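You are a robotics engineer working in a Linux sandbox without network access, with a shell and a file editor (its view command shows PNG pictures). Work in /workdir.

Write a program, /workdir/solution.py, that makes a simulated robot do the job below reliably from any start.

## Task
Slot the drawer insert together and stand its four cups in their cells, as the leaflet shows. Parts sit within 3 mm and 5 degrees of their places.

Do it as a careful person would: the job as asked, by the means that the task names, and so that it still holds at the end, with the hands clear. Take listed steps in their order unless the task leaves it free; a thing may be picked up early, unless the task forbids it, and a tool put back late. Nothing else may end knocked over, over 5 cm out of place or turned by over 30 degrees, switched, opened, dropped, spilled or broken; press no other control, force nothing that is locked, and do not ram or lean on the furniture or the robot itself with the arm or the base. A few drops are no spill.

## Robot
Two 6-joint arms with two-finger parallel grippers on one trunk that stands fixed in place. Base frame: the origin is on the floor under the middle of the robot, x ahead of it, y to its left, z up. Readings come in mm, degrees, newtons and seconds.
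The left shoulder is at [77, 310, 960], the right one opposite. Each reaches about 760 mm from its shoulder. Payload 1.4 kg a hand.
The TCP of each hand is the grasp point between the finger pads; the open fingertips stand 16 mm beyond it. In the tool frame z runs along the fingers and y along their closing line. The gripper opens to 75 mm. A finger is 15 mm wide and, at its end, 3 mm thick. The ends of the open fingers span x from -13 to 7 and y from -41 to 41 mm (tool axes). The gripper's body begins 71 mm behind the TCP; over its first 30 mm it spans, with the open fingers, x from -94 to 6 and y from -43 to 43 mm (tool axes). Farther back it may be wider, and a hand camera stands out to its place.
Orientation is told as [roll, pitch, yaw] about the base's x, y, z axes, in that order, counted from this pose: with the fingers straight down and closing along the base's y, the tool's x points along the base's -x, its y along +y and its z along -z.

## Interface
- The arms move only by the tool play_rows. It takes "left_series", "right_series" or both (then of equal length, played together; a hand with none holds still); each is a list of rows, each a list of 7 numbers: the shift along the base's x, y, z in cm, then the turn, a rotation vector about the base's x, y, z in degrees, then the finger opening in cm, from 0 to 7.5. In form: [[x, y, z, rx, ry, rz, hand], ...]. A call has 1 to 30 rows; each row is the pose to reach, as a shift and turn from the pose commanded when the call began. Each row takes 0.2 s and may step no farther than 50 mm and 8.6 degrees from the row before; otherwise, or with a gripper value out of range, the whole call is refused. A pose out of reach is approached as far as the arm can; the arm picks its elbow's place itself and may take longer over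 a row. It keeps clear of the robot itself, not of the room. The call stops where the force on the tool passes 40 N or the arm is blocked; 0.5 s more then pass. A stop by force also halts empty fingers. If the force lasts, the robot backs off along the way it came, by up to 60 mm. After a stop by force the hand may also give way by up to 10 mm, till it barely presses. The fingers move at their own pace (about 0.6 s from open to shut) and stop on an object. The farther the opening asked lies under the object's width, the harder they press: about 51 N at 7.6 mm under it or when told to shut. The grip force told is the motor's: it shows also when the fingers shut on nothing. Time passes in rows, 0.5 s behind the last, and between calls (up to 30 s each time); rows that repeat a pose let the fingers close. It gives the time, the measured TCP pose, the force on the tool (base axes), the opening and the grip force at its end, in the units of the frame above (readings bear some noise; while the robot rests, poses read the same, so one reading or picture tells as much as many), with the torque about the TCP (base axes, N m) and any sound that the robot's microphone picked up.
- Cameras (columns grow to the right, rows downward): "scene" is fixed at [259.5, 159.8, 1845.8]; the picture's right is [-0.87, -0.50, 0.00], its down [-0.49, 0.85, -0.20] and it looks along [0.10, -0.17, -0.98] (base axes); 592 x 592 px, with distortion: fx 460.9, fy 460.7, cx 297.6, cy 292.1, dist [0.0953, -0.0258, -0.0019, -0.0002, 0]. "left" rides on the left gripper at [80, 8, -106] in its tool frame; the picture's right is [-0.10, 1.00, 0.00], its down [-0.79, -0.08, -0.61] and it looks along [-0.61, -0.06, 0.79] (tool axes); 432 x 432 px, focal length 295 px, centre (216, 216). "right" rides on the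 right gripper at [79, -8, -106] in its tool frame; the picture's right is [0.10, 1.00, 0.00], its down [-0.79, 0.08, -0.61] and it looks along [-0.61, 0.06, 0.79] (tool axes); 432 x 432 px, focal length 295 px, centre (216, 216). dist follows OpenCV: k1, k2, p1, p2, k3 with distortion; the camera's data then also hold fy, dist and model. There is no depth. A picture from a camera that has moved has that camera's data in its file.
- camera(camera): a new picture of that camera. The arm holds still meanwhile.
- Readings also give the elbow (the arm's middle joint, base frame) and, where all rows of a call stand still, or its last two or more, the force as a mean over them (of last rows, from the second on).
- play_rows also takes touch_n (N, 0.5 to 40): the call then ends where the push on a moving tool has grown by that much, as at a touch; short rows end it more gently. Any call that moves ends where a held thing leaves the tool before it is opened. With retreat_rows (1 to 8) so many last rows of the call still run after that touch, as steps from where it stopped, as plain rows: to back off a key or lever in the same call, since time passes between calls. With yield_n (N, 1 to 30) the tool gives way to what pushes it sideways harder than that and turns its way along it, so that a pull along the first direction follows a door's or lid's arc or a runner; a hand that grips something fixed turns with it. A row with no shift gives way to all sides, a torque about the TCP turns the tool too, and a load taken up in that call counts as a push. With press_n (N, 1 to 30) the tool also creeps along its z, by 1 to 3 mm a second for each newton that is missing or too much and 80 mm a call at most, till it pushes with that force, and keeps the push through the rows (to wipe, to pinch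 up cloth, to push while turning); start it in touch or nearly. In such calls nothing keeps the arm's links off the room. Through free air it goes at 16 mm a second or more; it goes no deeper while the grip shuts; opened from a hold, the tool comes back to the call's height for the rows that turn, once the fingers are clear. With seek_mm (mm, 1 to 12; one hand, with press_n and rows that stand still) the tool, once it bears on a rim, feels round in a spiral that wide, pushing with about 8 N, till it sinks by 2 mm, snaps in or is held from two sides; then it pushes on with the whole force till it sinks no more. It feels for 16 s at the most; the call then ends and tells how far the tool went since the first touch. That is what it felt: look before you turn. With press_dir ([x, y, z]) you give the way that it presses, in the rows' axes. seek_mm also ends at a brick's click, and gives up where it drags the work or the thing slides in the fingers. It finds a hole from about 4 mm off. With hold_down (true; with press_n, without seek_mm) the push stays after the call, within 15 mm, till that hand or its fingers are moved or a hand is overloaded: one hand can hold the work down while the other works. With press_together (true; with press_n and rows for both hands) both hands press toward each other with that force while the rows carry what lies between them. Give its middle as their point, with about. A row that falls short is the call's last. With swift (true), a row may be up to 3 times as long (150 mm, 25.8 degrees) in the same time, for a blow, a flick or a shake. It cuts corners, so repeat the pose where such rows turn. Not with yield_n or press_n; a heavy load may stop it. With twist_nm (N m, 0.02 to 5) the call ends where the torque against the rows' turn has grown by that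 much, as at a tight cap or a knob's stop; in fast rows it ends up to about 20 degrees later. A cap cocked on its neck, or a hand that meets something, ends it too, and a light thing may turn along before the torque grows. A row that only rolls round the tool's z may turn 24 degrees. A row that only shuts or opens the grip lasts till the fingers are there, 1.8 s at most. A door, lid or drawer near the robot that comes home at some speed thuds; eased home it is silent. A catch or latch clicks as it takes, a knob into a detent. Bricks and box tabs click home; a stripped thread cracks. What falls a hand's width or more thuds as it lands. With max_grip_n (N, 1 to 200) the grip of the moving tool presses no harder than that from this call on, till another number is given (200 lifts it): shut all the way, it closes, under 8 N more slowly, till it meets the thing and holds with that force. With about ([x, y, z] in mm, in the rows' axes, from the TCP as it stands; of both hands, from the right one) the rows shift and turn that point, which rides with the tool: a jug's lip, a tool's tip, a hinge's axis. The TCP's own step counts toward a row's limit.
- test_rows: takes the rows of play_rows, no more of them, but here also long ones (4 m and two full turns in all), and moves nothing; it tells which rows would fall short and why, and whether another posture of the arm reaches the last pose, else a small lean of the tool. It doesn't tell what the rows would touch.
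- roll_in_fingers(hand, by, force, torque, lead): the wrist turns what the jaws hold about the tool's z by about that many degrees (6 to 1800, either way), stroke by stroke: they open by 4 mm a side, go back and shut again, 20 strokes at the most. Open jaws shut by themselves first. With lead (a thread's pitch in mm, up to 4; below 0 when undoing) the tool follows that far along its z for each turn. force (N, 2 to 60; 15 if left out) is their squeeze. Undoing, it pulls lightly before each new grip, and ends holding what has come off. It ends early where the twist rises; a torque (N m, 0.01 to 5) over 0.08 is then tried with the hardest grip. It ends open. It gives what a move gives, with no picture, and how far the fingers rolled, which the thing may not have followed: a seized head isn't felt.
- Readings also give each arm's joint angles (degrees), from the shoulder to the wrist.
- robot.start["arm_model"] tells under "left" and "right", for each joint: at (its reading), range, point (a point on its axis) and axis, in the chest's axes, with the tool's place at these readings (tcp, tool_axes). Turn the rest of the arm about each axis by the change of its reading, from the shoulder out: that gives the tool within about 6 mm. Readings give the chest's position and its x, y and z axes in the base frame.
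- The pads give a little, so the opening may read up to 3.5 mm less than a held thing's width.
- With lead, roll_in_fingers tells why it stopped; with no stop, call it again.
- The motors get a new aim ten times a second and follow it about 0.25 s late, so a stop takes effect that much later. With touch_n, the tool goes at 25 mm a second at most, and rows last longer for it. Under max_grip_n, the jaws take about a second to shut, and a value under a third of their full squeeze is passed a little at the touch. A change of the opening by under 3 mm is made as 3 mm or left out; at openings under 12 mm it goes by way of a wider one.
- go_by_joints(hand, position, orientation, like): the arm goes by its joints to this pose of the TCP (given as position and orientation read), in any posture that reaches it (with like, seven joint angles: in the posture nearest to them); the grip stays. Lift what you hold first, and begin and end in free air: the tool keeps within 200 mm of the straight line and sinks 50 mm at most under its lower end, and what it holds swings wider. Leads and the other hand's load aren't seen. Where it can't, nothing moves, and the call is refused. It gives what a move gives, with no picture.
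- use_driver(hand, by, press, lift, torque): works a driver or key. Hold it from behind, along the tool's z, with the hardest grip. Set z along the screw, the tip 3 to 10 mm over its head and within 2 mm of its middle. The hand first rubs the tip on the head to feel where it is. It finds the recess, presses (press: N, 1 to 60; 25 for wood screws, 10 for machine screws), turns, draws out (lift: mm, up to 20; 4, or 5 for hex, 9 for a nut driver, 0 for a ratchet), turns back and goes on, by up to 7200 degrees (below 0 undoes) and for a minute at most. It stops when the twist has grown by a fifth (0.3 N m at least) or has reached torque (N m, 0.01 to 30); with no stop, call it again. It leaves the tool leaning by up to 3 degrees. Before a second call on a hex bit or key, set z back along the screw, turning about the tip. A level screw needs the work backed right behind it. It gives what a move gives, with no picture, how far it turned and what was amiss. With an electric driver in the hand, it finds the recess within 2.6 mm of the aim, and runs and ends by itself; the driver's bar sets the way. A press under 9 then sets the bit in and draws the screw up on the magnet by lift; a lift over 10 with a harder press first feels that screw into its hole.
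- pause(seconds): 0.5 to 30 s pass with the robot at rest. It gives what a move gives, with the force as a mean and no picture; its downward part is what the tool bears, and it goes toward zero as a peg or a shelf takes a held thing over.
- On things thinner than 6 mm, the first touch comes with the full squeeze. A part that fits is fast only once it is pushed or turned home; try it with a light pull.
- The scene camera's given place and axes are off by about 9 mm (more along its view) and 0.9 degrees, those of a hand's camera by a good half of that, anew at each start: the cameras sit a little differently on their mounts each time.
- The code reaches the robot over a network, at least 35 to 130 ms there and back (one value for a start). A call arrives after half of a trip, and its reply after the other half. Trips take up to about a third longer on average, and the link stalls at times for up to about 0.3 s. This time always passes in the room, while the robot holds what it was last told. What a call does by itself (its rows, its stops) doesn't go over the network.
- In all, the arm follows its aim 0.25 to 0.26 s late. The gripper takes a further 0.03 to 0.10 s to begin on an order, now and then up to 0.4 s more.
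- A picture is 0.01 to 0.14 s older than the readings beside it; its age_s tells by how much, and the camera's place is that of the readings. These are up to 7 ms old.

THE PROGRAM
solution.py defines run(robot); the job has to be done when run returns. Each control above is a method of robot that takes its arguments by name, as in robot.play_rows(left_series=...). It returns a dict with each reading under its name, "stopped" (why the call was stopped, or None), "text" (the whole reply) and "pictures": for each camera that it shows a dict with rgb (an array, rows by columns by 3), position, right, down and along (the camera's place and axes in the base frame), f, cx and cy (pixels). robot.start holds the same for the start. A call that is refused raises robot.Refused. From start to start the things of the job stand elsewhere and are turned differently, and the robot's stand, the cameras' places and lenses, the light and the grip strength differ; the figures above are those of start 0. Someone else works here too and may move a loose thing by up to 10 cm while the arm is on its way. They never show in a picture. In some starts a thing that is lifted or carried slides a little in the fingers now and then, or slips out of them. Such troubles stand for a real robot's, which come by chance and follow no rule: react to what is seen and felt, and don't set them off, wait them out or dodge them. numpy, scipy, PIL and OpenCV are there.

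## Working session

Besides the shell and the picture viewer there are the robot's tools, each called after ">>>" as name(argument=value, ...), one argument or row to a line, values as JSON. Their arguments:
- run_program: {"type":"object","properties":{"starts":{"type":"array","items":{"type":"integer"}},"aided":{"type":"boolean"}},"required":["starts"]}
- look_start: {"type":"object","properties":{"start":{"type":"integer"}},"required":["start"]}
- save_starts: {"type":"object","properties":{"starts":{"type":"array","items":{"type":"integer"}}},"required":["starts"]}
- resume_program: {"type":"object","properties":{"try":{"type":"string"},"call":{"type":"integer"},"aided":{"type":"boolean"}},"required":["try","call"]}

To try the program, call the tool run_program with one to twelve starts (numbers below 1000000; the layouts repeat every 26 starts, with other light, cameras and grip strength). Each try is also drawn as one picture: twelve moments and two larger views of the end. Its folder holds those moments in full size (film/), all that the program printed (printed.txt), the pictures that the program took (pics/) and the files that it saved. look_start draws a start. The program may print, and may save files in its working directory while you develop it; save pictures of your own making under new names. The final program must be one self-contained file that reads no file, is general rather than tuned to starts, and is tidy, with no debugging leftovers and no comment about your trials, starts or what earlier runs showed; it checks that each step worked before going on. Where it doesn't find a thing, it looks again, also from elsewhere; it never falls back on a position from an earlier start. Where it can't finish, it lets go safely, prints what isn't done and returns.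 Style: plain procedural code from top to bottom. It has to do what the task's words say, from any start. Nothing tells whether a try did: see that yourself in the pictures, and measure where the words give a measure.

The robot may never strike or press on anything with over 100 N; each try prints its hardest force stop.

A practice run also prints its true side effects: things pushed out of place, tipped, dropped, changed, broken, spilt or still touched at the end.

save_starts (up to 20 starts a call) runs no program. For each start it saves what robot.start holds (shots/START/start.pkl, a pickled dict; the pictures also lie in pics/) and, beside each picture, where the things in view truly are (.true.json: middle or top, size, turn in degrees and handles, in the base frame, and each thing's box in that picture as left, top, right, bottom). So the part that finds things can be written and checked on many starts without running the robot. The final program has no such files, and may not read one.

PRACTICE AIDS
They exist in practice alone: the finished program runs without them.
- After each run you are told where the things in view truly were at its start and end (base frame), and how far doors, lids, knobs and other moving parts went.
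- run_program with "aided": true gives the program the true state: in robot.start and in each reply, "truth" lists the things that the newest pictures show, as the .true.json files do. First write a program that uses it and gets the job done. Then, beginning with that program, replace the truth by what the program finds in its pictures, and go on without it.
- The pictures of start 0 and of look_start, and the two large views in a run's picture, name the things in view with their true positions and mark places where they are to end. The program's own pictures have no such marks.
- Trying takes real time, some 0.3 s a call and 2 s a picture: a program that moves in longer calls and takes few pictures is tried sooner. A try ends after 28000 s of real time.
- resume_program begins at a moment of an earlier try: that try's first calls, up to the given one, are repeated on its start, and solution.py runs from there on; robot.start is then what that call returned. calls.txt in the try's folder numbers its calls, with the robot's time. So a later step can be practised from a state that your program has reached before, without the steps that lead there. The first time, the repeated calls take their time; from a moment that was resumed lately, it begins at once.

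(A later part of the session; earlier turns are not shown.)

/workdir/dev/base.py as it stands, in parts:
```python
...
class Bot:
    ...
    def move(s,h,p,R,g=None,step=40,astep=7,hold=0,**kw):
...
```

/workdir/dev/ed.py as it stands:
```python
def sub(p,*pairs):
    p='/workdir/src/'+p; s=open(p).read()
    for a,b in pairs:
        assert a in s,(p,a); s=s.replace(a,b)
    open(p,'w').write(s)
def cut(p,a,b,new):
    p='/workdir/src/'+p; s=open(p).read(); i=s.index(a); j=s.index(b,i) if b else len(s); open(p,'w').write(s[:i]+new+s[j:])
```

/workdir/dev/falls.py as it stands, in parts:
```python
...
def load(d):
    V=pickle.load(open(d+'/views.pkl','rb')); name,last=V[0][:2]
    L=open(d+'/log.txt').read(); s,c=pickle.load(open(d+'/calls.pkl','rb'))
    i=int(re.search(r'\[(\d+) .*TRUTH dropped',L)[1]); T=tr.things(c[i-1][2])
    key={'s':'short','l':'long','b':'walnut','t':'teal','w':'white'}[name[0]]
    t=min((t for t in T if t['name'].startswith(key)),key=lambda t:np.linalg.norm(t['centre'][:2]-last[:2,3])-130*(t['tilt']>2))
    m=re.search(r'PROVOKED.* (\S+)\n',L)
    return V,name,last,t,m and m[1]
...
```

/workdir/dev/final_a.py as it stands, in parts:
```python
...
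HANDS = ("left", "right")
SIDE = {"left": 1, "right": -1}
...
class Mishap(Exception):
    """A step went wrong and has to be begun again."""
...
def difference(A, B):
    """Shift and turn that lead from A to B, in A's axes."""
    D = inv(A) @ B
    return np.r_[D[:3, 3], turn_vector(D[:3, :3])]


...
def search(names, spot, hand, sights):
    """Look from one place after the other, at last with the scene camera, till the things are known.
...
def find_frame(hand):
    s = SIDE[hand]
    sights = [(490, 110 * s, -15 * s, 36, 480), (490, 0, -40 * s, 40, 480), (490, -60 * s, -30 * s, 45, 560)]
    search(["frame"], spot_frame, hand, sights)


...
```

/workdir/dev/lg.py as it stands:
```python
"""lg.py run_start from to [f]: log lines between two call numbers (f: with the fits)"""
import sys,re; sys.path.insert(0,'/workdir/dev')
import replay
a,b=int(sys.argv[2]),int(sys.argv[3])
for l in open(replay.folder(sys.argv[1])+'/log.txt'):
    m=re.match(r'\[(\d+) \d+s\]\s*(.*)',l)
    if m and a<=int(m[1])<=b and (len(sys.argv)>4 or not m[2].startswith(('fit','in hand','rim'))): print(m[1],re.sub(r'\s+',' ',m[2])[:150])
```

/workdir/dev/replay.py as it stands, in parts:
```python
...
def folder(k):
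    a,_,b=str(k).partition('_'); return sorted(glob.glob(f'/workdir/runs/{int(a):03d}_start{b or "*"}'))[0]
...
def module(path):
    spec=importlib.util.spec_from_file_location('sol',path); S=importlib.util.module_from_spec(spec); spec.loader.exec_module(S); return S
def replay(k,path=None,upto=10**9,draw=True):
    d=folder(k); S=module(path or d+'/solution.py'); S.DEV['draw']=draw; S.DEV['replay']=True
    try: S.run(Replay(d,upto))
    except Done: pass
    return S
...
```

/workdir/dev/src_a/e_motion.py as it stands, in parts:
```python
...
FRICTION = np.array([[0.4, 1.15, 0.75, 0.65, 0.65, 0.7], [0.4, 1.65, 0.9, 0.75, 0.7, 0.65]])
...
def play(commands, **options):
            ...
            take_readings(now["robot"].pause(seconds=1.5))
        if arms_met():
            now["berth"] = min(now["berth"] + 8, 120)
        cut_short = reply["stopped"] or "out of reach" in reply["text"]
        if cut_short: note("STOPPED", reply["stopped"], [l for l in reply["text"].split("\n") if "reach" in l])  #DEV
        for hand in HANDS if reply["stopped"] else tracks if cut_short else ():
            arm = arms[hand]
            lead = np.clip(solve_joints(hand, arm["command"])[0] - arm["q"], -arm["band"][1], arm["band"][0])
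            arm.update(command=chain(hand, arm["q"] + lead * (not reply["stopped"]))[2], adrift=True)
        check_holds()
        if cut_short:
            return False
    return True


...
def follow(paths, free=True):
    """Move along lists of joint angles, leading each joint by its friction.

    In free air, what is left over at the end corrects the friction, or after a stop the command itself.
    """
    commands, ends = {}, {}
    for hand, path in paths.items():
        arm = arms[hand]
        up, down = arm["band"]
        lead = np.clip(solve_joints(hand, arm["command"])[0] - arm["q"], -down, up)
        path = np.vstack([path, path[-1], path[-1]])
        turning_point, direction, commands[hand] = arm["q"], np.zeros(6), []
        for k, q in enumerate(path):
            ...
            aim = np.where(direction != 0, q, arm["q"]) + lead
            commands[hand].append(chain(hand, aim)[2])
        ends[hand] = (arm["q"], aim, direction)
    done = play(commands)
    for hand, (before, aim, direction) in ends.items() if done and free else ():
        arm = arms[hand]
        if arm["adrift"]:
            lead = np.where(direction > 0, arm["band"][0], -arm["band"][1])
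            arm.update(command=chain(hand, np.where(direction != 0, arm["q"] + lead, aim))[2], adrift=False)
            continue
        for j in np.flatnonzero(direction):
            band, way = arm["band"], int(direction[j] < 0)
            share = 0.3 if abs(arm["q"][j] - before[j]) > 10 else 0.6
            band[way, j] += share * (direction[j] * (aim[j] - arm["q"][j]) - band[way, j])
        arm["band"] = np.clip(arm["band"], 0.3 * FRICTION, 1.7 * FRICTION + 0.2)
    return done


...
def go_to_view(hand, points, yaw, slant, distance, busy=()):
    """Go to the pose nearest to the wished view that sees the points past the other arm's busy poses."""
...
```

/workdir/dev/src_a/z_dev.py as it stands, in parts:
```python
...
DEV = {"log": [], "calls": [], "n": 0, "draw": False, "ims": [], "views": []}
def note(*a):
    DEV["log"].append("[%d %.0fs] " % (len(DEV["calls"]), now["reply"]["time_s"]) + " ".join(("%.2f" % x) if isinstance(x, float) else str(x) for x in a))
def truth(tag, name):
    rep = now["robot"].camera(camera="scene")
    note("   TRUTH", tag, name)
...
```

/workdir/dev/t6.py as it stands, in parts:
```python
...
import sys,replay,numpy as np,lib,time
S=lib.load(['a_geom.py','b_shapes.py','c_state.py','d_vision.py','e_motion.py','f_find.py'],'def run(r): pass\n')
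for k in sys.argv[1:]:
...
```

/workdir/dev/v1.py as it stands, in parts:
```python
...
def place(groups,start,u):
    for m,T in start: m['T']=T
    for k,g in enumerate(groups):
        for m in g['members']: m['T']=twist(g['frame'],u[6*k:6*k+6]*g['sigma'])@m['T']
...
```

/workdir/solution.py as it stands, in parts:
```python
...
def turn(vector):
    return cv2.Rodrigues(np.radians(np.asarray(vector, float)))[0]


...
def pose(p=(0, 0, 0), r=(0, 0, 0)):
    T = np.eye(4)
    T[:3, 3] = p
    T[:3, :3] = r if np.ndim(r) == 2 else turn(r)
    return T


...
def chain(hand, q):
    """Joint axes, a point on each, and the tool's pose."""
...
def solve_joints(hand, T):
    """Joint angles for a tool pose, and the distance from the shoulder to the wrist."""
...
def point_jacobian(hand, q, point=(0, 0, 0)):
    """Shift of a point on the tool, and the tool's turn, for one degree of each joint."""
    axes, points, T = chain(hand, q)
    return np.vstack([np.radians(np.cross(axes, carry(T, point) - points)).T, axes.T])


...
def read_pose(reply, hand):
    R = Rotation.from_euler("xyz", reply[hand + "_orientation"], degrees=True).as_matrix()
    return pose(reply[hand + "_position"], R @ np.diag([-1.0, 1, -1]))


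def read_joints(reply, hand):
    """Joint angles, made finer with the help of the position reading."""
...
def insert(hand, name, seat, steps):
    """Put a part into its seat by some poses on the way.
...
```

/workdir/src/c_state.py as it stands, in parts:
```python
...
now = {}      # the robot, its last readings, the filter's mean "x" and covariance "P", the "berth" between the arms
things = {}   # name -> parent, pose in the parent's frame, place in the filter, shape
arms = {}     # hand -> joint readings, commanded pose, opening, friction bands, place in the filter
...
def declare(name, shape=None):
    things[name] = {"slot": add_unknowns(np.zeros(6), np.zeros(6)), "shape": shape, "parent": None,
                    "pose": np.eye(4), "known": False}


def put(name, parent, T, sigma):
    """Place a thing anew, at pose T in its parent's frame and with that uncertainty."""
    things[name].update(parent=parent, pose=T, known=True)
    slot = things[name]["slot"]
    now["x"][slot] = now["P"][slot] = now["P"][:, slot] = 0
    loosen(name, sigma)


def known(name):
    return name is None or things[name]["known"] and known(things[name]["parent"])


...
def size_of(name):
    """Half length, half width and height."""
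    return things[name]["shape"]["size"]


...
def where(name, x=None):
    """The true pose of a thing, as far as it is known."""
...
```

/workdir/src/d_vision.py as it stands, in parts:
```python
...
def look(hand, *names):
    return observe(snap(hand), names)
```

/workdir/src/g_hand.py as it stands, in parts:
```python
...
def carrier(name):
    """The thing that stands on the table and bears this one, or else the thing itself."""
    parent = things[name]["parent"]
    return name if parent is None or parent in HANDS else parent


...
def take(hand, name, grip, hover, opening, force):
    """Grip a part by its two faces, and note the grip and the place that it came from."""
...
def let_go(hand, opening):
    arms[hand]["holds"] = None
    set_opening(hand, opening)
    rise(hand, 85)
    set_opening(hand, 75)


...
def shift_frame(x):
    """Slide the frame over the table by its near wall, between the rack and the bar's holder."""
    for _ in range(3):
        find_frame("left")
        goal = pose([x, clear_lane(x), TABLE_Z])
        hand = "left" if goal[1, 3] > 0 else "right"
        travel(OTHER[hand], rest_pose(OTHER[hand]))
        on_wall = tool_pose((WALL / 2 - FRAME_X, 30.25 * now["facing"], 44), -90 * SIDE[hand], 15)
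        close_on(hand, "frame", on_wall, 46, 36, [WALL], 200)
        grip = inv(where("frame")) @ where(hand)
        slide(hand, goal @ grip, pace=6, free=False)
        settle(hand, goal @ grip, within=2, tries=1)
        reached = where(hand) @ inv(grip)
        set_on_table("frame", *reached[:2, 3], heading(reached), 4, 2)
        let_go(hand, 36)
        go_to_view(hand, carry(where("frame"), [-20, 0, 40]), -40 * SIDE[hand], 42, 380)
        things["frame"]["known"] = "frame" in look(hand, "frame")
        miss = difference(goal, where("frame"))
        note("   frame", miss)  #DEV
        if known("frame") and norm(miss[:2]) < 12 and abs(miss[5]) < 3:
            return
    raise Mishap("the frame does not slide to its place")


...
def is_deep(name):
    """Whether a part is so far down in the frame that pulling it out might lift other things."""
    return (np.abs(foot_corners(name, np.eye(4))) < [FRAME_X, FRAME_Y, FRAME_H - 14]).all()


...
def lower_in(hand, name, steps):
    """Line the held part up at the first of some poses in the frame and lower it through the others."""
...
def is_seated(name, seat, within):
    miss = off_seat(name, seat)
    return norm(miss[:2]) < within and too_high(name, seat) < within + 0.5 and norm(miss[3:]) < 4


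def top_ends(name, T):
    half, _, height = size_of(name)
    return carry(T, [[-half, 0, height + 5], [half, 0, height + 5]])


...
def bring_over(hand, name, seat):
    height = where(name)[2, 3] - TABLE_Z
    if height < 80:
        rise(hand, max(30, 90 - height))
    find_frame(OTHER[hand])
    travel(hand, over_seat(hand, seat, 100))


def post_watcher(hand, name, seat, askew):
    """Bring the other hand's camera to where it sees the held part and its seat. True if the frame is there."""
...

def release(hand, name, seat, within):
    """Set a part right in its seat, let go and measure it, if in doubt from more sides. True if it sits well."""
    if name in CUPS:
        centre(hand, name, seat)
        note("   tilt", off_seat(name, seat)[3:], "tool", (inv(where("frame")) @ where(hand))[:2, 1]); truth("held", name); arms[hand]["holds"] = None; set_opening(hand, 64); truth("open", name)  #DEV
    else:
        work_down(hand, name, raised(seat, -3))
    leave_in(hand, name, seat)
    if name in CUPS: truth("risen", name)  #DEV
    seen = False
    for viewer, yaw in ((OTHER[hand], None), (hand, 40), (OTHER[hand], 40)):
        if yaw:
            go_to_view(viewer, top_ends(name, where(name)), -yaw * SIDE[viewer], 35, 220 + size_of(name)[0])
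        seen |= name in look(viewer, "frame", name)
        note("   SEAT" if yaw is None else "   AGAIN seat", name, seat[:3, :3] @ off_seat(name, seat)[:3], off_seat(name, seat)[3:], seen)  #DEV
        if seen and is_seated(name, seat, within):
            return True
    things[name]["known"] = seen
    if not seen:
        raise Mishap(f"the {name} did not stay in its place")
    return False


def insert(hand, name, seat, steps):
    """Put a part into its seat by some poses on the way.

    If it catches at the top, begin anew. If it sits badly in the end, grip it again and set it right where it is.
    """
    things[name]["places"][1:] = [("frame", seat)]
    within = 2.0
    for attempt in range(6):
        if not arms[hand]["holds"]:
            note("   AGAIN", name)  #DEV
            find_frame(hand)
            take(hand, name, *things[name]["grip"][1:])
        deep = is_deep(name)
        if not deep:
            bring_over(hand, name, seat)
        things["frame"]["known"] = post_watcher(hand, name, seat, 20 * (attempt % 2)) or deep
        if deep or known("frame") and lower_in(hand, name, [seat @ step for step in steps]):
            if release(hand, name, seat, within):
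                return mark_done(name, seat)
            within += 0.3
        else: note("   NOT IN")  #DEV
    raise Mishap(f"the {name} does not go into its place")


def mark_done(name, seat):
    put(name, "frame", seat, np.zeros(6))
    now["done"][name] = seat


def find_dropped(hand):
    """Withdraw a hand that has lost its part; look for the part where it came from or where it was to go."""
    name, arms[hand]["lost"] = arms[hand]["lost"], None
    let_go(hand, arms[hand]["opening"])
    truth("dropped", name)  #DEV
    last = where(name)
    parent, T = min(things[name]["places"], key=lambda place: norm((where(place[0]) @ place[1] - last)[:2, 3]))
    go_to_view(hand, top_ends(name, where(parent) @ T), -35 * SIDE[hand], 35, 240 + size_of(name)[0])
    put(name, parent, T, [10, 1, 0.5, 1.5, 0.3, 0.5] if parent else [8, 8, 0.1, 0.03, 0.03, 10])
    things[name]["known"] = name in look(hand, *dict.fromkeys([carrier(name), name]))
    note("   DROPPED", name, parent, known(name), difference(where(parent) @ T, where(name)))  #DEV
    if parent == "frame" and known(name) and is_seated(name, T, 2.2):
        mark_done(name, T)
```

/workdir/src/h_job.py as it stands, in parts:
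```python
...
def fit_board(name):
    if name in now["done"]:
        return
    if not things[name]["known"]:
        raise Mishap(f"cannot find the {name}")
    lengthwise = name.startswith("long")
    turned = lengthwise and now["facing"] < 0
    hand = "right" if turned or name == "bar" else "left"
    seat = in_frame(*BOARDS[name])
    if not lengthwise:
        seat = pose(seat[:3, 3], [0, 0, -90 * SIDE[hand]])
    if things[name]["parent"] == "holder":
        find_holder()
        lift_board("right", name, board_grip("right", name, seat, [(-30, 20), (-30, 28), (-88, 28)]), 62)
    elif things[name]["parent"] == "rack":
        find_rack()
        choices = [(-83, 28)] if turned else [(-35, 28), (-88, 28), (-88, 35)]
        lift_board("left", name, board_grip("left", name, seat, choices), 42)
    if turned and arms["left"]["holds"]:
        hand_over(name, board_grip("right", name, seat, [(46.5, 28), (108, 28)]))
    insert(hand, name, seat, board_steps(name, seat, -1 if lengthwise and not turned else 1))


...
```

```bash
cd /workdir; python3 dev/sl.py 34 | cut -c1-330
```

```text
start1003
  41 short 1 open 64.56 | slipped lies[] <49 DROPPED short 1 rack True [-0.44 -0.31 -0.01 -0.14 -0.02 -0.> LIFTED -0 0°
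  109 short 2 shallow 23.18 | SLID 23 1° stands[([523.0, 279.0, 765.0], 0)] LIFTED -2 -0°
  177 long 1 open 31.38 | slipped lies[] <185 DROPPED long 1 rack True [ 0.2 -0.11 0.02 -0.01 0.03 -0.02]> LIFTED -1 -0°
  247 long 2 open 54.86 | slipped lies[] <255 DROPPED long 2 rack True [-2.02 -0.27 -0. 0.12 0.02 0.01]> LIFTED -2 -0°
  318 long 3 shallow 22.19 | SLID 20 0° stands[([523.0, 312.0, 765.0], 0)] SLID 16 4° stands[([523.0, 313.0, 765.0], 0)] LIFTED -6 -0°
  403 bar open 55.52 | slipped lies[] <411 DROPPED bar holder True [ 0.21 0.24 0.02 0.74 0. -0.05]> LIFTED 5 9° <457 MISHAP the white cup 1 is not where it was>
  468 white cup 1 open 40.51 | slipped lies[] <476 DROPPED white cup 1 None True [ 1.13 0.52 0. -0. 0. -0.32]>
  549 teal cup 1 open 52.70 | slipped lies[] <557 DROPPED teal cup 1 None True [ 2.08 2.96 -0. -0. -0. -0.18]>
  632 teal cup 2 open 38.03 | slipped lies[] <640 DROPPED teal cup 2 None True [ 1.95 -0.43 -0. -0. -0. -0.05]>
  732 white cup 2 open 34.56 | slipped lies[] <740 DROPPED white cup 2 None True [ 0.9 1.86 0. -0. -0. 0.58]> <826 AGAIN seat white cup 2 [-2.73 -1.4 0.1 ] [-0.04 0.02 -0.07] > <829 AGAIN seat white cup 2 [-2.73 -1.5 0.19] [-0. 0.04 -0.08] Tr> <829 AGAIN white cup 2>
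start1004
  39 short 1 open 49.99 | slipped lies[] <47 DROPPED short 1 rack True [-4.64 0.49 -0.02 -0.33 -0.03 -0.0> LIFTED 3 -1°
  108 short 2 shallow 22.64 | SLID 23 0° stands[] LIFTED -1 0°
  171 long 1 open 62.68 | slipped lies[] <179 DROPPED long 1 rack True [ 1.48 -0.2 0.01 0.05 -0.02 -0.14]> LIFTED -1 0°
  243 long 2 shallow 22.20 | SLID 21 0° stands[] LIFTED -0 0°
  308 long 3 shallow 21.32 | SLID 19 0° stands[] LIFTED -3 0°
  373 bar open 65.94 | slipped lies[] <381 DROPPED bar holder True [-3.03 0.06 0.04 -0.21 -0.08 0.23]> LIFTED -1 0°
  453 teal cup 1 open 36.26 | slipped lies[] <461 DROPPED teal cup 1 None True [ 1.61 0.29 -0. 0. 0. 0.07]>
  538 white cup 2 open 45.27 | slipped lies[] <546 DROPPED white cup 2 None True [ 24.34 18.56 0. -0. 0. -25.28> <628 AGAIN seat white cup 2 [ 2.18 1.89 -0.06] [-0.11 0.08 -0.19]> <631 AGAIN seat white cup 2 [2.03 1.73 0.06] [-0.1 0.14 -0.19] Tr> <631 AGAIN white cup 2> <681 AGAIN seat white cup 2 [2.32 1.51 0.26] [-0.01 0.14 0.
start1005
  43 short 1 shallow 22.63 | SLID 21 -0° stands[] LIFTED 0 0°
  114 short 2 open 47.67 | slipped lies[] <122 DROPPED short 2 rack True [-2.05 0.57 -0.02 -0.31 -0.03 -0.0> LIFTED -3 -0°
  192 long 1 open 58.54 | slipped lies[] <200 DROPPED long 1 rack True [ 0.03 0.18 -0.06 -0.07 -0.03 -0.05> LIFTED -1 0°
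  260 long 2 open 44.21 | slipped lies[] <268 DROPPED long 2 rack True [ 0.45 1.05 -0.12 0.29 -0.02 -0.08]> LIFTED -4 -0° <326 NOT IN> <356 NOT IN> <390 NOT IN>
  438 long 3 open 68.30 | slipped lies[] <446 DROPPED long 3 rack True [-0.22 -0.09 -0.01 0.14 -0.01 -0.04> LIFTED -2 -0°
  504 bar shallow 12.00 | SLID 10 -0° stands[([442.0, -153.0, 771.0], 0)] LIFTED -1 0°
  569 white cup 1 open 41.70 | slipped lies[] <577 DROPPED white cup 1 None True [-5.89 0.96 -0. -0. 0. -0.45]>
  638 teal cup 2 open 64.43 | slipped lies[] <646 DROPPED teal cup 2 None True [ 3.66 0.74 -0.01 -0. -0. -0.35>
  725 white cup 2 open 57.75 | slipped lies[] <733 DROPPED white cup 2 None True [-0.56 1.58 0. -0. -0. -0.64]>
  803 teal cup 1 open 39.31 | slipped lies[] <811 DROPPED teal cup 1 None True [-0.86 1.58 0. 0. -0. 1.18]> <854 NOT IN>
start1006
  37 short 1 open 33.55 | slipped lies[] <45 DROPPED short 1 rack True [ 5.7 -0.35 0.01 -0.01 0.02 -0.04]> LIFTED -2 0°
  102 short 2 open 60.97 | slipped lies[] <110 DROPPED short 2 rack True [ 0.82 0.16 0. -0.11 0.01 0.19]> LIFTED -1 1° <152 NOT IN>
  198 long 1 shallow 23.26 | SLID 22 0° stands[] LIFTED -2 0°
  267 long 2 open 32.53 | slipped lies[] <275 DROPPED long 2 rack True [-0.22 0.14 -0.02 0.29 0.01 -0.17]> LIFTED -3 0° <323 NOT IN> <359 NOT IN> <401 NOT IN> <431 NOT IN> <468 NOT IN>
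  537 long 3 shallow 23.16 | SLID 18 -0° stands[([521.0, 263.0, 765.0], 0)] LIFTED -3 -0°
  625 bar open 48.63 | slipped lies[] <633 DROPPED bar holder True [ 2.91 0.41 0.05 0.53 -0.01 0. ]> LIFTED -2 -0°
  706 white cup 1 open 41.67 | slipped lies[] <714 DROPPED white cup 1 None True [ 22.02 -16.37 -0. 0. 0. -14.9>
  775 white cup 2 open 42.45 | slipped lies[] <783 DROPPED white cup 2 None True [ 0.78 0.88 0. -0. 0. -0.35]>
  856 teal cup 1 open 41.27 | slipped lies[] <864 DROPPED teal cup 1 None True [ 2.17 0.55 -0. -0. -0. -0.11]>
  942 teal cup 2 open 60.01 | slipped lies[] <950 DROPPED teal cup 2 None True [-0.48 0.16 -0. -0. -0. 0.46]>
start1007
  37 short 1 open 43.15 | slipped lies[] <45 DROPPED short 1 rack True [-0.07 0.38 -0. -0.26 -0.01 -0.11]> LIFTED 1 1°
  97 short 2 open 63.52 | slipped lies[] <105 DROPPED short 2 rack True [ 3.4 0. 0.06 -0.08 0.02 -0.17]> LIFTED 1 -0°
  160 long 1 open 31.17 | slipped lies[] <168 DROPPED long 1 rack True [-0.3 -0.19 -0.01 0.14 -0.05 -0.14]> LIFTED -3 -0°
  241 long 2 shallow 23.42 | SLID 20 -0° stands[] LIFTED -2 -0°
  313 long 3 shallow 21.51 | SLID 19 -0° stands[] LIFTED -5 -0°
  396 bar shallow 14.41 | SLID 12 0° stands[] LIFTED -6 4°
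  463 white cup 1 open 38.32 | slipped lies[] <471 DROPPED white cup 1 None True [17.12 -3.1 0.01 -0. 0. -6.95]>
  536 white cup 2 open 36.94 | slipped lies[] <544 DROPPED white cup 2 None True [ 0.91 1.43 0. -0. 0. -0.82]>
  623 teal cup 1 open 35.40 | slipped lies[] <631 DROPPED teal cup 1 None True [ 2.03 4.55 0. -0. 0. 0.27]> <725 AGAIN seat teal cup 1 [ 2.38 -1.63 0.2 ] [ 0.03 0.21 -0.02] > <728 AGAIN seat teal cup 1 [ 2.38 -1.65 0.26] [-0.01 0.24 -0.05] > <728 AGAIN teal cup 1> <763 AGAIN seat teal cup 1 [0.33 1.89 0.19] [0.06 0.09 0.03] True
  782 teal cup 2 open 41.78 | slipped lies[] <790 DROPPED teal cup 2 None True [ 18.48 -15.08 0.01 0. 0. 4.46]>
```

```bash
cd /workdir; python3 dev/lg.py 34_1004 555 800 | grep -v "TRUTH\|view\|hover\|step" | cut -c1-120 | head -70; echo; python3 dev/lg.py 34_1006 285 520 | grep -v "TRUTH\|view" | cut -c1-110 | awk '/hover/{h=$0;next} {if(h)print h; h=""; print}' | head -60
```

```text
556 grip white cup 2 [-0.87 -0.31 0.25 0.1 -0.15 -0.21] gap 51.10 40.20
604 centre [2.85 2.24 8.53]
609 centre [3.06 1.71 9.06]
614 centre [3.08 1.8 9.64]
619 centre [2.53 2.08 8.15]
619 tilt [ 0.29 -0.39 -0.01] tool [0.01 1. ]
626 SEAT white cup 2 [ 2.3 1.57 -0.15] [-0.08 0.03 0.12] True
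628 AGAIN seat white cup 2 [ 2.18 1.89 -0.06] [-0.11 0.08 -0.19] True
628 parks right -158.03
631 AGAIN seat white cup 2 [2.03 1.73 0.06] [-0.1 0.14 -0.19] True
631 AGAIN white cup 2
631 parks left -173.32
649 grip white cup 2 [-5.27 1.68 -1.87 -0.27 -0.61 0.44] gap 50.90 39.70
657 centre [2.25 1.53 3.79]
662 centre [3.24 1.79 8.33]
667 centre [2.91 0.35 6.2 ]
672 centre [2.54 1.15 6.54]
672 tilt [ 0.14 -0.33 -0.05] tool [0. 1.]
679 SEAT white cup 2 [ 2.5 0.81 -0.06] [0.08 0.08 0.17] True
681 AGAIN seat white cup 2 [2.32 1.51 0.26] [-0.01 0.14 0.33] True
681 parks right -155.86
684 AGAIN seat white cup 2 [2.26 1.53 0.26] [0.03 0.15 0.39] True
684 AGAIN white cup 2
684 parks left -171.39
702 grip white cup 2 [-4.82 0.8 -1.14 0.09 -0.72 0.23] gap 50.90 40.50
710 centre [3.18 2.09 5.85]
715 centre [3.19 2.08 6.53]
720 centre [3.14 1.88 6.98]
725 centre [2.89 0.93 8.74]
725 tilt [ 0.08 -0.5 -0.32] tool [0. 1.]
732 SEAT white cup 2 [ 2.85 0.82 -0.09] [-0.05 0.04 -0.05] True
734 AGAIN seat white cup 2 [ 2.7 0.96 -0.07] [-0.09 0.11 -0.25] True
734 parks right -157.08
737 AGAIN seat white cup 2 [2.58 0.86 0.01] [-0.08 0.14 -0.27] True
737 AGAIN white cup 2
737 parks left -172.50
754 grip white cup 2 [-7.57 2.95 -2.94 -0.36 -0.82 0.2 ] gap 71.80 0.00
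756 MISHAP the right hand missed the white cup 2
756 ===== stand_cup 2
756 AGAIN white cup 2
772 grip white cup 2 [-6.07 1.59 -2.91 -0.2 -0.62 0.16] gap 71.80 0.20
774 MISHAP the right hand missed the white cup 2
774 ===== stand_cup 2
774 AGAIN white cup 2
790 grip white cup 2 [-6.91 2.07 -2.88 -0.25 -0.78 0.33] gap 71.80 0.00
792 MISHAP the right hand missed the white cup 2
792 ===== stand_cup 2
792 AGAIN white cup 2

289 grip long 2 [-0.64 -0.38 1.89 0.54 0.12 -0.16] gap 5.10 53.10
292 LIFTED ['rack', 'long 2'] -3.18 0.07 gap 5.10
293 parks right -122.93
323 hover [-1.13 -4.23 6.09 -1.53 0.41 -0.55] True
323 NOT IN
353 hover [-3.53 -1.27 -2.21 -0.87 1.2 -0.17] True
356 step [-7.48 2.46 1.86 -0.35 2.29 -0.22] high 7.5 F [-2. 2.8 5.2]
359 ROCK [-7.48 0.6 -1.59 -0.69 3.71 -0.83] high 7.6 F [-6.1 5.9 4.2]
359 NOT IN
389 hover [-2.89 -3.03 -1.21 -0.99 0.94 -0.4 ] True
392 step [-5.27 -0.92 2.11 -0.86 2.18 -0.48] high 7.6 F [-1.2 0.6 6.6]
395 ROCK [-5.26 -1.63 -0.46 -1.23 3.16 -0.69] high 7.4 F [-4.2 3.6 4. ]
398 step [-0.77 -1.87 3.69 -1.73 2.59 -0.79] high 10.2 F [ 4.8 -3.9 2.9]
401 ROCK [ 1.54 -4.44 4.06 -1.84 2.45 -0.57] high 10.2 F [-1.2 2.1 -2.2]
401 NOT IN
431 hover [-3.42 -3.57 -1.66 -0.91 1.06 -0.53] True
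431 NOT IN
432 parks right -1.30
462 hover [-2.74 -3.38 -1.75 -0.98 1.09 -0.57] True
465 step [-4.82 -1.46 2.4 -0.9 2.19 -0.73] high 7.9 F [-0.7 -0.2 6.2]
468 ROCK [-1.95 -5.34 1.69 -1.71 2.47 -0.86] high 7.9 F [-1.7 2.6 -1.6]
468 NOT IN
498 hover [-2.09 -3.53 -1.95 -1. 1.08 -0.57] True
501 step [-4.92 -0.89 1.94 -0.99 2.32 -0.8 ] high 7.7 F [ 0.1 -0.2 6.8]
504 ROCK [-4.7 -1.5 -0.15 -1.1 3.07 -1.02] high 7.5 F [ 1.5 -4.4 2.7]
507 step [ 2.27 -0.69 -1.4 -1.12 2.44 -0.19] high 4.7 F [1.6 1.3 3.1]
510 step [ 1. 0.46 -0.09 -0.1 0.06 0.06] high 0.1 F [-2.1 6.3 1.4]
513 step [-0.68 0.39 -2.61 -0.17 -0.07 0.02] high -2.4 F [0.1 1. 2.1]
516 step [-0.13 0.47 -1.65 0.23 0.17 0.11] high -1.2 F [-1.4 3.3 2.7]
519 step [-0.57 0.33 2.91 0.25 0.02 -0.02] high 3.0 F [-0.6 0. 6.5]
```

```bash
cd /workdir; cat > /tmp/chk.py <<'E'
import sys,pickle,numpy as np; sys.path.insert(0,'/workdir/dev'); import replay
np.set_printoptions(precision=2,suppress=True,linewidth=200)
S=replay.module('/workdir/solution.py')
for k,hand,rng in (('34_1004','right',range(596,620)),('34_1006','left',range(318,324))):
    s,calls=pickle.load(open(replay.folder(k)+'/calls.pkl','rb'))
    for i in rng:
        n,kw,rep=calls[i-1]
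        if n=='play_rows' and hand+'_series' in kw:
            q=S.read_joints(rep,hand); print(i,len(kw[hand+'_series']),np.array(kw[hand+'_series'][-1][:6]),'q',q,'%.0f'%S.solve_joints(hand,S.chain(hand,q)[2])[1],np.array(rep[hand+'_ft_force']), [l[:80] for l in rep['text'].split('\n') if 'reach' in l or 'short' in l][:1])
E
python3 /tmp/chk.py
```

```text
597 9 [-0.11  0.51 -2.93  1.4   0.49 -0.02] q [ 32.83  53.39  62.55  34.76 -17.19  31.01] 470 [-0.5 -0.3  2.6] []
600 6 [-0.03 -0.04 -1.21  0.09  0.03  0.  ] q [ 32.84  54.3   64.02  32.42 -16.99  31.1 ] 467 [-0.1 -0.4  1.9] []
601 4 [ 0.62  0.38  2.92  1.3  -2.62  0.82] q [ 32.81  54.18  64.01  32.22 -16.7   30.8 ] 467 [ 6.5  4.9 -1.3] []
602 4 [-0.01  0.14  0.1   0.59 -0.04 -0.69] q [ 32.85  54.11  64.09  32.19 -16.71  30.9 ] 467 [ 7.1  3.5 -1. ] []
605 4 [ 0.22 -0.37  0.23 -0.85 -0.77 -0.95] q [ 32.84  54.1   64.09  32.19 -16.99  31.  ] 467 [ 7.1  4.  -1.8] []
606 4 [ 0.02  0.01  0.1   0.11 -0.09 -0.07] q [ 32.85  54.08  64.1   32.21 -17.02  31.1 ] 467 [ 6.6  5.  -1. ] []
607 4 [ 0.   -0.   -0.   -0.01 -0.    0.01] q [ 32.87  54.07  64.1   32.21 -17.11  31.1 ] 467 [ 8.1  3.8 -2.3] []
610 4 [ 0.01  0.01 -0.01  0.02 -0.03 -0.  ] q [ 32.88  54.03  64.13  32.22 -17.11  31.1 ] 467 [ 6.8  4.5 -1.6] []
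611 4 [-0. -0. -0. -0.  0. -0.] q [ 32.88  53.98  64.19  32.19 -17.11  31.1 ] 467 [ 6.6  5.  -1.4] []
612 4 [-0. -0. -0. -0.  0. -0.] q [ 32.91  54.    64.13  32.23 -17.2   31.1 ] 467 [ 3.4  2.4 -2.3] []
615 4 [-0.15  0.28 -0.03  0.78  0.51  0.59] q [ 32.91  53.89  64.72  31.62 -17.    31.2 ] 466 [ 9.6  6.  -1.6] []
616 4 [-0.01 -0.08 -0.03 -0.63 -0.04  0.87] q [ 32.92  53.85  64.78  31.6  -17.    31.1 ] 466 [ 8.   5.3 -2.3] []
617 4 [ 0.  0. -0.  0. -0. -0.] q [ 32.91  53.82  64.81  31.6  -16.99  31.1 ] 466 [ 7.8  5.5 -1.4] []
319 3 [-0.    0.03 -0.01  0.09  0.02 -0.11] q [-49.75  38.98  84.69  35.6   20.12 -43.7 ] 421 [-3.1  4.8  0.2] []
320 4 [ 0.    0.01  0.    0.06 -0.   -0.1 ] q [-49.75  39.01  84.63  35.62  20.12 -43.19] 421 [-3.1  4.7 -0.8] []
321 4 [ 0.37 -0.57  2.88 -3.48 -2.2   1.19] q [-49.68  37.71  84.7   35.5   20.11 -43.3 ] 420 [ 2.7 -3.  -3.4] []
```

```bash
cd /workdir; cat > dev/lead.py <<'E'
"""the commanded pose against the motors' torque"""
import sys,glob,pickle,numpy as np; sys.path.insert(0,'/workdir/dev'); import replay
np.set_printoptions(precision=2,suppress=True,linewidth=200)
S=replay.module('/workdir/solution.py')
def series(d):
    s,calls=pickle.load(open(d+'/calls.pkl','rb')); out={h:[] for h in S.HANDS}
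    cmd={h:S.read_pose(s,h) for h in S.HANDS}
    for i,(n,kw,rep) in enumerate(calls,1):
        if n!='play_rows': continue
        if rep['stopped'] or 'out of reach' in rep['text']: break
        for h in S.HANDS:
            if h+'_series' in kw:
                r=kw[h+'_series'][-1]; cmd[h]=S.pose(cmd[h][:3,3]+10*np.array(r[:3]),S.turn(r[3:6])@cmd[h][:3,:3])
                q=S.read_joints(rep,h); J=S.point_jacobian(h,q)
                tau=np.degrees(J[:3].T@rep[h+'_ft_force'])/1000+J[3:].T@rep[h+'_moment']
                out[h].append(np.r_[S.solve_joints(h,cmd[h])[0]-q,tau,q,i,rep[h+'_finger_gap']])
    return {h:np.array(v) for h,v in out.items()}
if __name__=='__main__':
  for d in sorted(glob.glob('/workdir/runs/020_*'))[:5]:
    for h,A in series(d).items():
        if len(A)<30: continue
        F=[np.polyfit(A[:,6+j],A[:,j],1) for j in range(6)]
        print(d[-8:],h[0],len(A),'slope',np.array([f[0] for f in F]),'off',np.array([f[1] for f in F]),'res',np.array([np.std(A[:,j]-np.polyval(F[j],A[:,6+j])) for j in range(6)]))
E
python3 dev/lead.py
```

```text
start234 l 178 slope [-0.45 -0.66 -0.5   0.36 -0.98 -1.28] off [-0.01  0.11 -0.06 -0.44 -0.08 -0.02] res [0.28 1.17 0.45 0.75 0.65 0.36]
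start234 r 122 slope [-0.45 -0.4  -0.41  0.33  0.68 -1.7 ] off [-0.04 -0.09  0.14 -0.5  -0.1  -0.08] res [0.27 1.26 0.45 0.8  0.64 0.56]
start235 l 203 slope [-0.49 -0.7  -0.53  0.38 -0.06 -2.36] off [ 0.06  0.07 -0.04 -0.46 -0.04  0.03] res [0.24 1.02 0.42 0.73 0.64 0.46]
start235 r 85 slope [-0.2  -0.16 -0.39  0.22 -0.35 -0.75] off [-0.14  0.06  0.01 -0.37  0.02  0.03] res [0.33 1.37 0.53 0.75 0.6  0.42]
start244 l 163 slope [-0.33 -0.52 -0.48  0.25 -1.59 -0.74] off [-0.02 -0.05 -0.11 -0.29  0.01 -0.03] res [0.26 1.25 0.45 0.71 0.66 0.4 ]
start244 r 159 slope [-0.33 -0.31 -0.45  0.23 -0.01 -1.47] off [-0.09 -0.03  0.04 -0.24 -0.    0.02] res [0.25 1.32 0.54 0.83 0.67 0.4 ]
start247 l 198 slope [-0.31 -0.59 -0.49  0.26 -0.86 -1.6 ] off [-0.02  0.21 -0.05 -0.43  0.03 -0.05] res [0.27 1.19 0.44 0.76 0.7  0.51]
start247 r 134 slope [-0.39 -0.5  -0.41  0.2   0.32 -1.86] off [-0.08 -0.11  0.11 -0.48 -0.09  0.02] res [0.27 1.33 0.52 0.76 0.54 0.53]
start248 l 155 slope [-0.42 -0.52 -0.5   0.18 -1.12 -1.65] off [ 0.01  0.02 -0.08 -0.33 -0.14 -0.04] res [0.28 1.16 0.49 0.74 0.69 0.39]
start248 r 169 slope [-0.34 -0.35 -0.36  0.26 -0.13 -0.53] off [-0.06 -0.14  0.37 -0.57 -0.07 -0.02] res [0.27 1.42 0.5  0.7  0.63 0.42]
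```

```bash
cd /workdir; cat > /tmp/p3.py <<'E'
import sys; sys.path.insert(0,'/workdir/dev')
from ed import sub, cut
sub('e_motion.py',('''            arm.update(command=chain(hand, arm["q"] + lead * (not reply["stopped"]))[2], adrift=True)
''','''            arm.update(command=chain(hand, arm["q"] + lead * (not reply["stopped"]))[2], adrift=True,
                       band=FRICTION + (arm["band"] - FRICTION).mean(0))
'''),
('''    In free air, what is left over at the end corrects the friction, or after a stop the command itself.
''','''    In free air, what is left over at the end corrects the friction. After a stop the command itself is in doubt,
    and is corrected instead until all joints have made a long move.
'''),
('''            arm.update(command=chain(hand, np.where(direction != 0, arm["q"] + lead, aim))[2], adrift=False)
''','''            arm.update(command=chain(hand, np.where(direction != 0, arm["q"] + lead, aim))[2],
                       adrift=np.abs(arm["q"] - before).min() < 2)
'''),
('''        arm["band"] = np.clip(arm["band"], 0.3 * FRICTION, 1.7 * FRICTION + 0.2)
''','''        if np.abs(arm["band"] - np.clip(arm["band"], 0.3 * FRICTION, 1.7 * FRICTION + 0.2)).max() > 0.15: note("   CLIP", hand, *(arm["band"] - FRICTION))  #DEV
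        arm["band"] = np.clip(arm["band"], 0.3 * FRICTION, 1.7 * FRICTION + 0.2)
'''))
sub('c_state.py',('''"pose": np.eye(4), "known": False}''','''"pose": np.eye(4), "known": False, "resets": 0}'''))
cut('g_hand.py','def insert','def mark_done','''def insert(hand, name, seat, steps):
    """Put a part into its seat by some poses on the way.

    If it catches at the top, begin anew. If it sits badly in the end, grip it again and set it right where it is.
    """
    thing = things[name]
    thing["places"][1:] = [("frame", seat)]
    for attempt in range(6):
        if not arms[hand]["holds"]:
            if sits_well(name, seat):
                return mark_done(name, seat)
            note("   AGAIN", name)  #DEV
            thing["resets"] += 1
            find_frame(hand)
            take(hand, name, *thing["grip"][1:])
        deep = is_deep(name)
        if not deep:
            bring_over(hand, name, seat)
        things["frame"]["known"] = post_watcher(hand, name, seat, 20 * (attempt % 2)) or deep
        if deep or known("frame") and lower_in(hand, name, [seat @ step for step in steps]):
            if release(hand, name, seat):
                return mark_done(name, seat)
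        else: note("   NOT IN")  #DEV
    raise Mishap(f"the {name} does not go into its place")


''')
sub('g_hand.py',('def release(hand, name, seat, within):','def release(hand, name, seat):'),
('if seen and is_seated(name, seat, within):','if seen and sits_well(name, seat):'),
('''def top_ends(name, T):''','''def sits_well(name, seat):
    """The more often a part has been set right, the less margin is asked for."""
    return is_seated(name, seat, 2 + 0.3 * things[name]["resets"])


def top_ends(name, T):'''))
cut('g_hand.py','def find_dropped','','''def look_for(name):
    """Look for a lost part where it came from and where it was to go, the nearer place first."""
    last = where(name)
    for parent, T in sorted(things[name]["places"], key=lambda place: norm((where(place[0]) @ place[1] - last)[:2, 3])):
        hand = "left" if parent == "rack" else things[name]["grip"][0]
        go_to_view(hand, top_ends(name, where(parent) @ T), -35 * SIDE[hand], 35, 240 + size_of(name)[0])
        put(name, parent, T, [10, 1, 0.5, 1.5, 0.3, 0.5] if parent else [8, 8, 0.1, 0.03, 0.03, 10])
        things[name]["known"] = name in look(hand, *dict.fromkeys([carrier(name), name]))
        note("   DROPPED", name, parent, known(name), difference(where(parent) @ T, where(name)))  #DEV
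        if known(name):
            return


def find_dropped(hand):
    name, arms[hand]["lost"] = arms[hand]["lost"], None
    let_go(hand, arms[hand]["opening"])
    truth("dropped", name)  #DEV
    look_for(name)


''')
sub('h_job.py',('''    if name in now["done"]:
        return
    if not things[name]["known"]:
        raise Mishap(f"cannot find the {name}")
''','''    if not things[name]["known"]:
        look_for(name)
    if not things[name]["known"]:
        raise Mishap(f"cannot find the {name}")
'''))
E
python3 /tmp/p3.py; grep -n '"known"\] = ' src/*.py | cut -c1-150
```

```text
src/e_motion.py:54:            things[name]["known"] = False
src/f_find.py:62:    things[name]["known"] = best is not None
src/f_find.py:167:    things["frame"]["known"] = False
src/g_hand.py:20:        things[carrier(name)]["known"] = False
src/g_hand.py:98:        things["frame"]["known"] = "frame" in look(hand, "frame")
src/g_hand.py:249:    things[name]["known"] = seen
src/g_hand.py:273:        things["frame"]["known"] = post_watcher(hand, name, seat, 20 * (attempt % 2)) or deep
src/g_hand.py:293:        things[name]["known"] = name in look(hand, *dict.fromkeys([carrier(name), name]))
src/h_job.py:254:        things[name]["known"] = False
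```

```bash
cd /workdir; cat > /tmp/p4.py <<'E'
import sys; sys.path.insert(0,'/workdir/dev')
from ed import sub, cut
sub('g_hand.py',('''        things[carrier(name)]["known"] = False
''','''        things[carrier(name)]["known"] = things[name]["parent"] in HANDS
'''),('''    last = where(name)
    for parent, T in sorted''','''    find_frame("left")
    last = where(name)
    for parent, T in sorted'''))
E
python3 /tmp/p4.py; python3 dev/build.py dev/x_fall.py
cat > dev/conv.py <<'E'
"""conv.py run: how well the fine moves converge, and the notable events"""
import sys,glob,re,numpy as np
for r in sys.argv[1:]:
  for d in sorted(glob.glob(f'/workdir/runs/{int(r):03d}_start*')):
    L=open(d+'/log.txt').read().split('\n'); V=lambda l:np.array(re.search(r'\[([-\d. e]+)\]',l.split('] ',1)[1])[1].split(),float)
    g=[np.linalg.norm(V(l)[:3]) for l in L if '   grip' in l]
    h=[np.linalg.norm(V(l)[:3]) for l,m in zip(L,L[1:]+['']) if 'hover' in l]
    c=lambda k:sum(k in l for l in L)
    print(d[14:],'grip %.1f max %.1f'%(np.mean(g),max(g)),'hovers %d mean %.1f'%(len(h),np.mean(h)),*['%s %d'%(k,c(k)) for k in('CLIP','STOPPED','NOT IN','ROCK','AGAIN seat','SLID','MISSED') if c(k)])
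E
python3 dev/conv.py 34
```

```text
1938 lines
034_start1003 grip 1.2 max 3.8 hovers 25 mean 2.6 STOPPED 8 AGAIN seat 2 SLID 3 MISSED 2
034_start1004 grip 2.5 max 8.6 hovers 22 mean 2.3 STOPPED 6 AGAIN seat 6 SLID 3 MISSED 1
034_start1005 grip 1.1 max 1.9 hovers 42 mean 3.4 STOPPED 8 NOT IN 4 ROCK 4 SLID 2
034_start1006 grip 1.1 max 2.1 hovers 57 mean 3.9 STOPPED 8 NOT IN 6 ROCK 6 SLID 2
034_start1007 grip 1.3 max 5.7 hovers 26 mean 2.4 STOPPED 7 AGAIN seat 3 SLID 3
```

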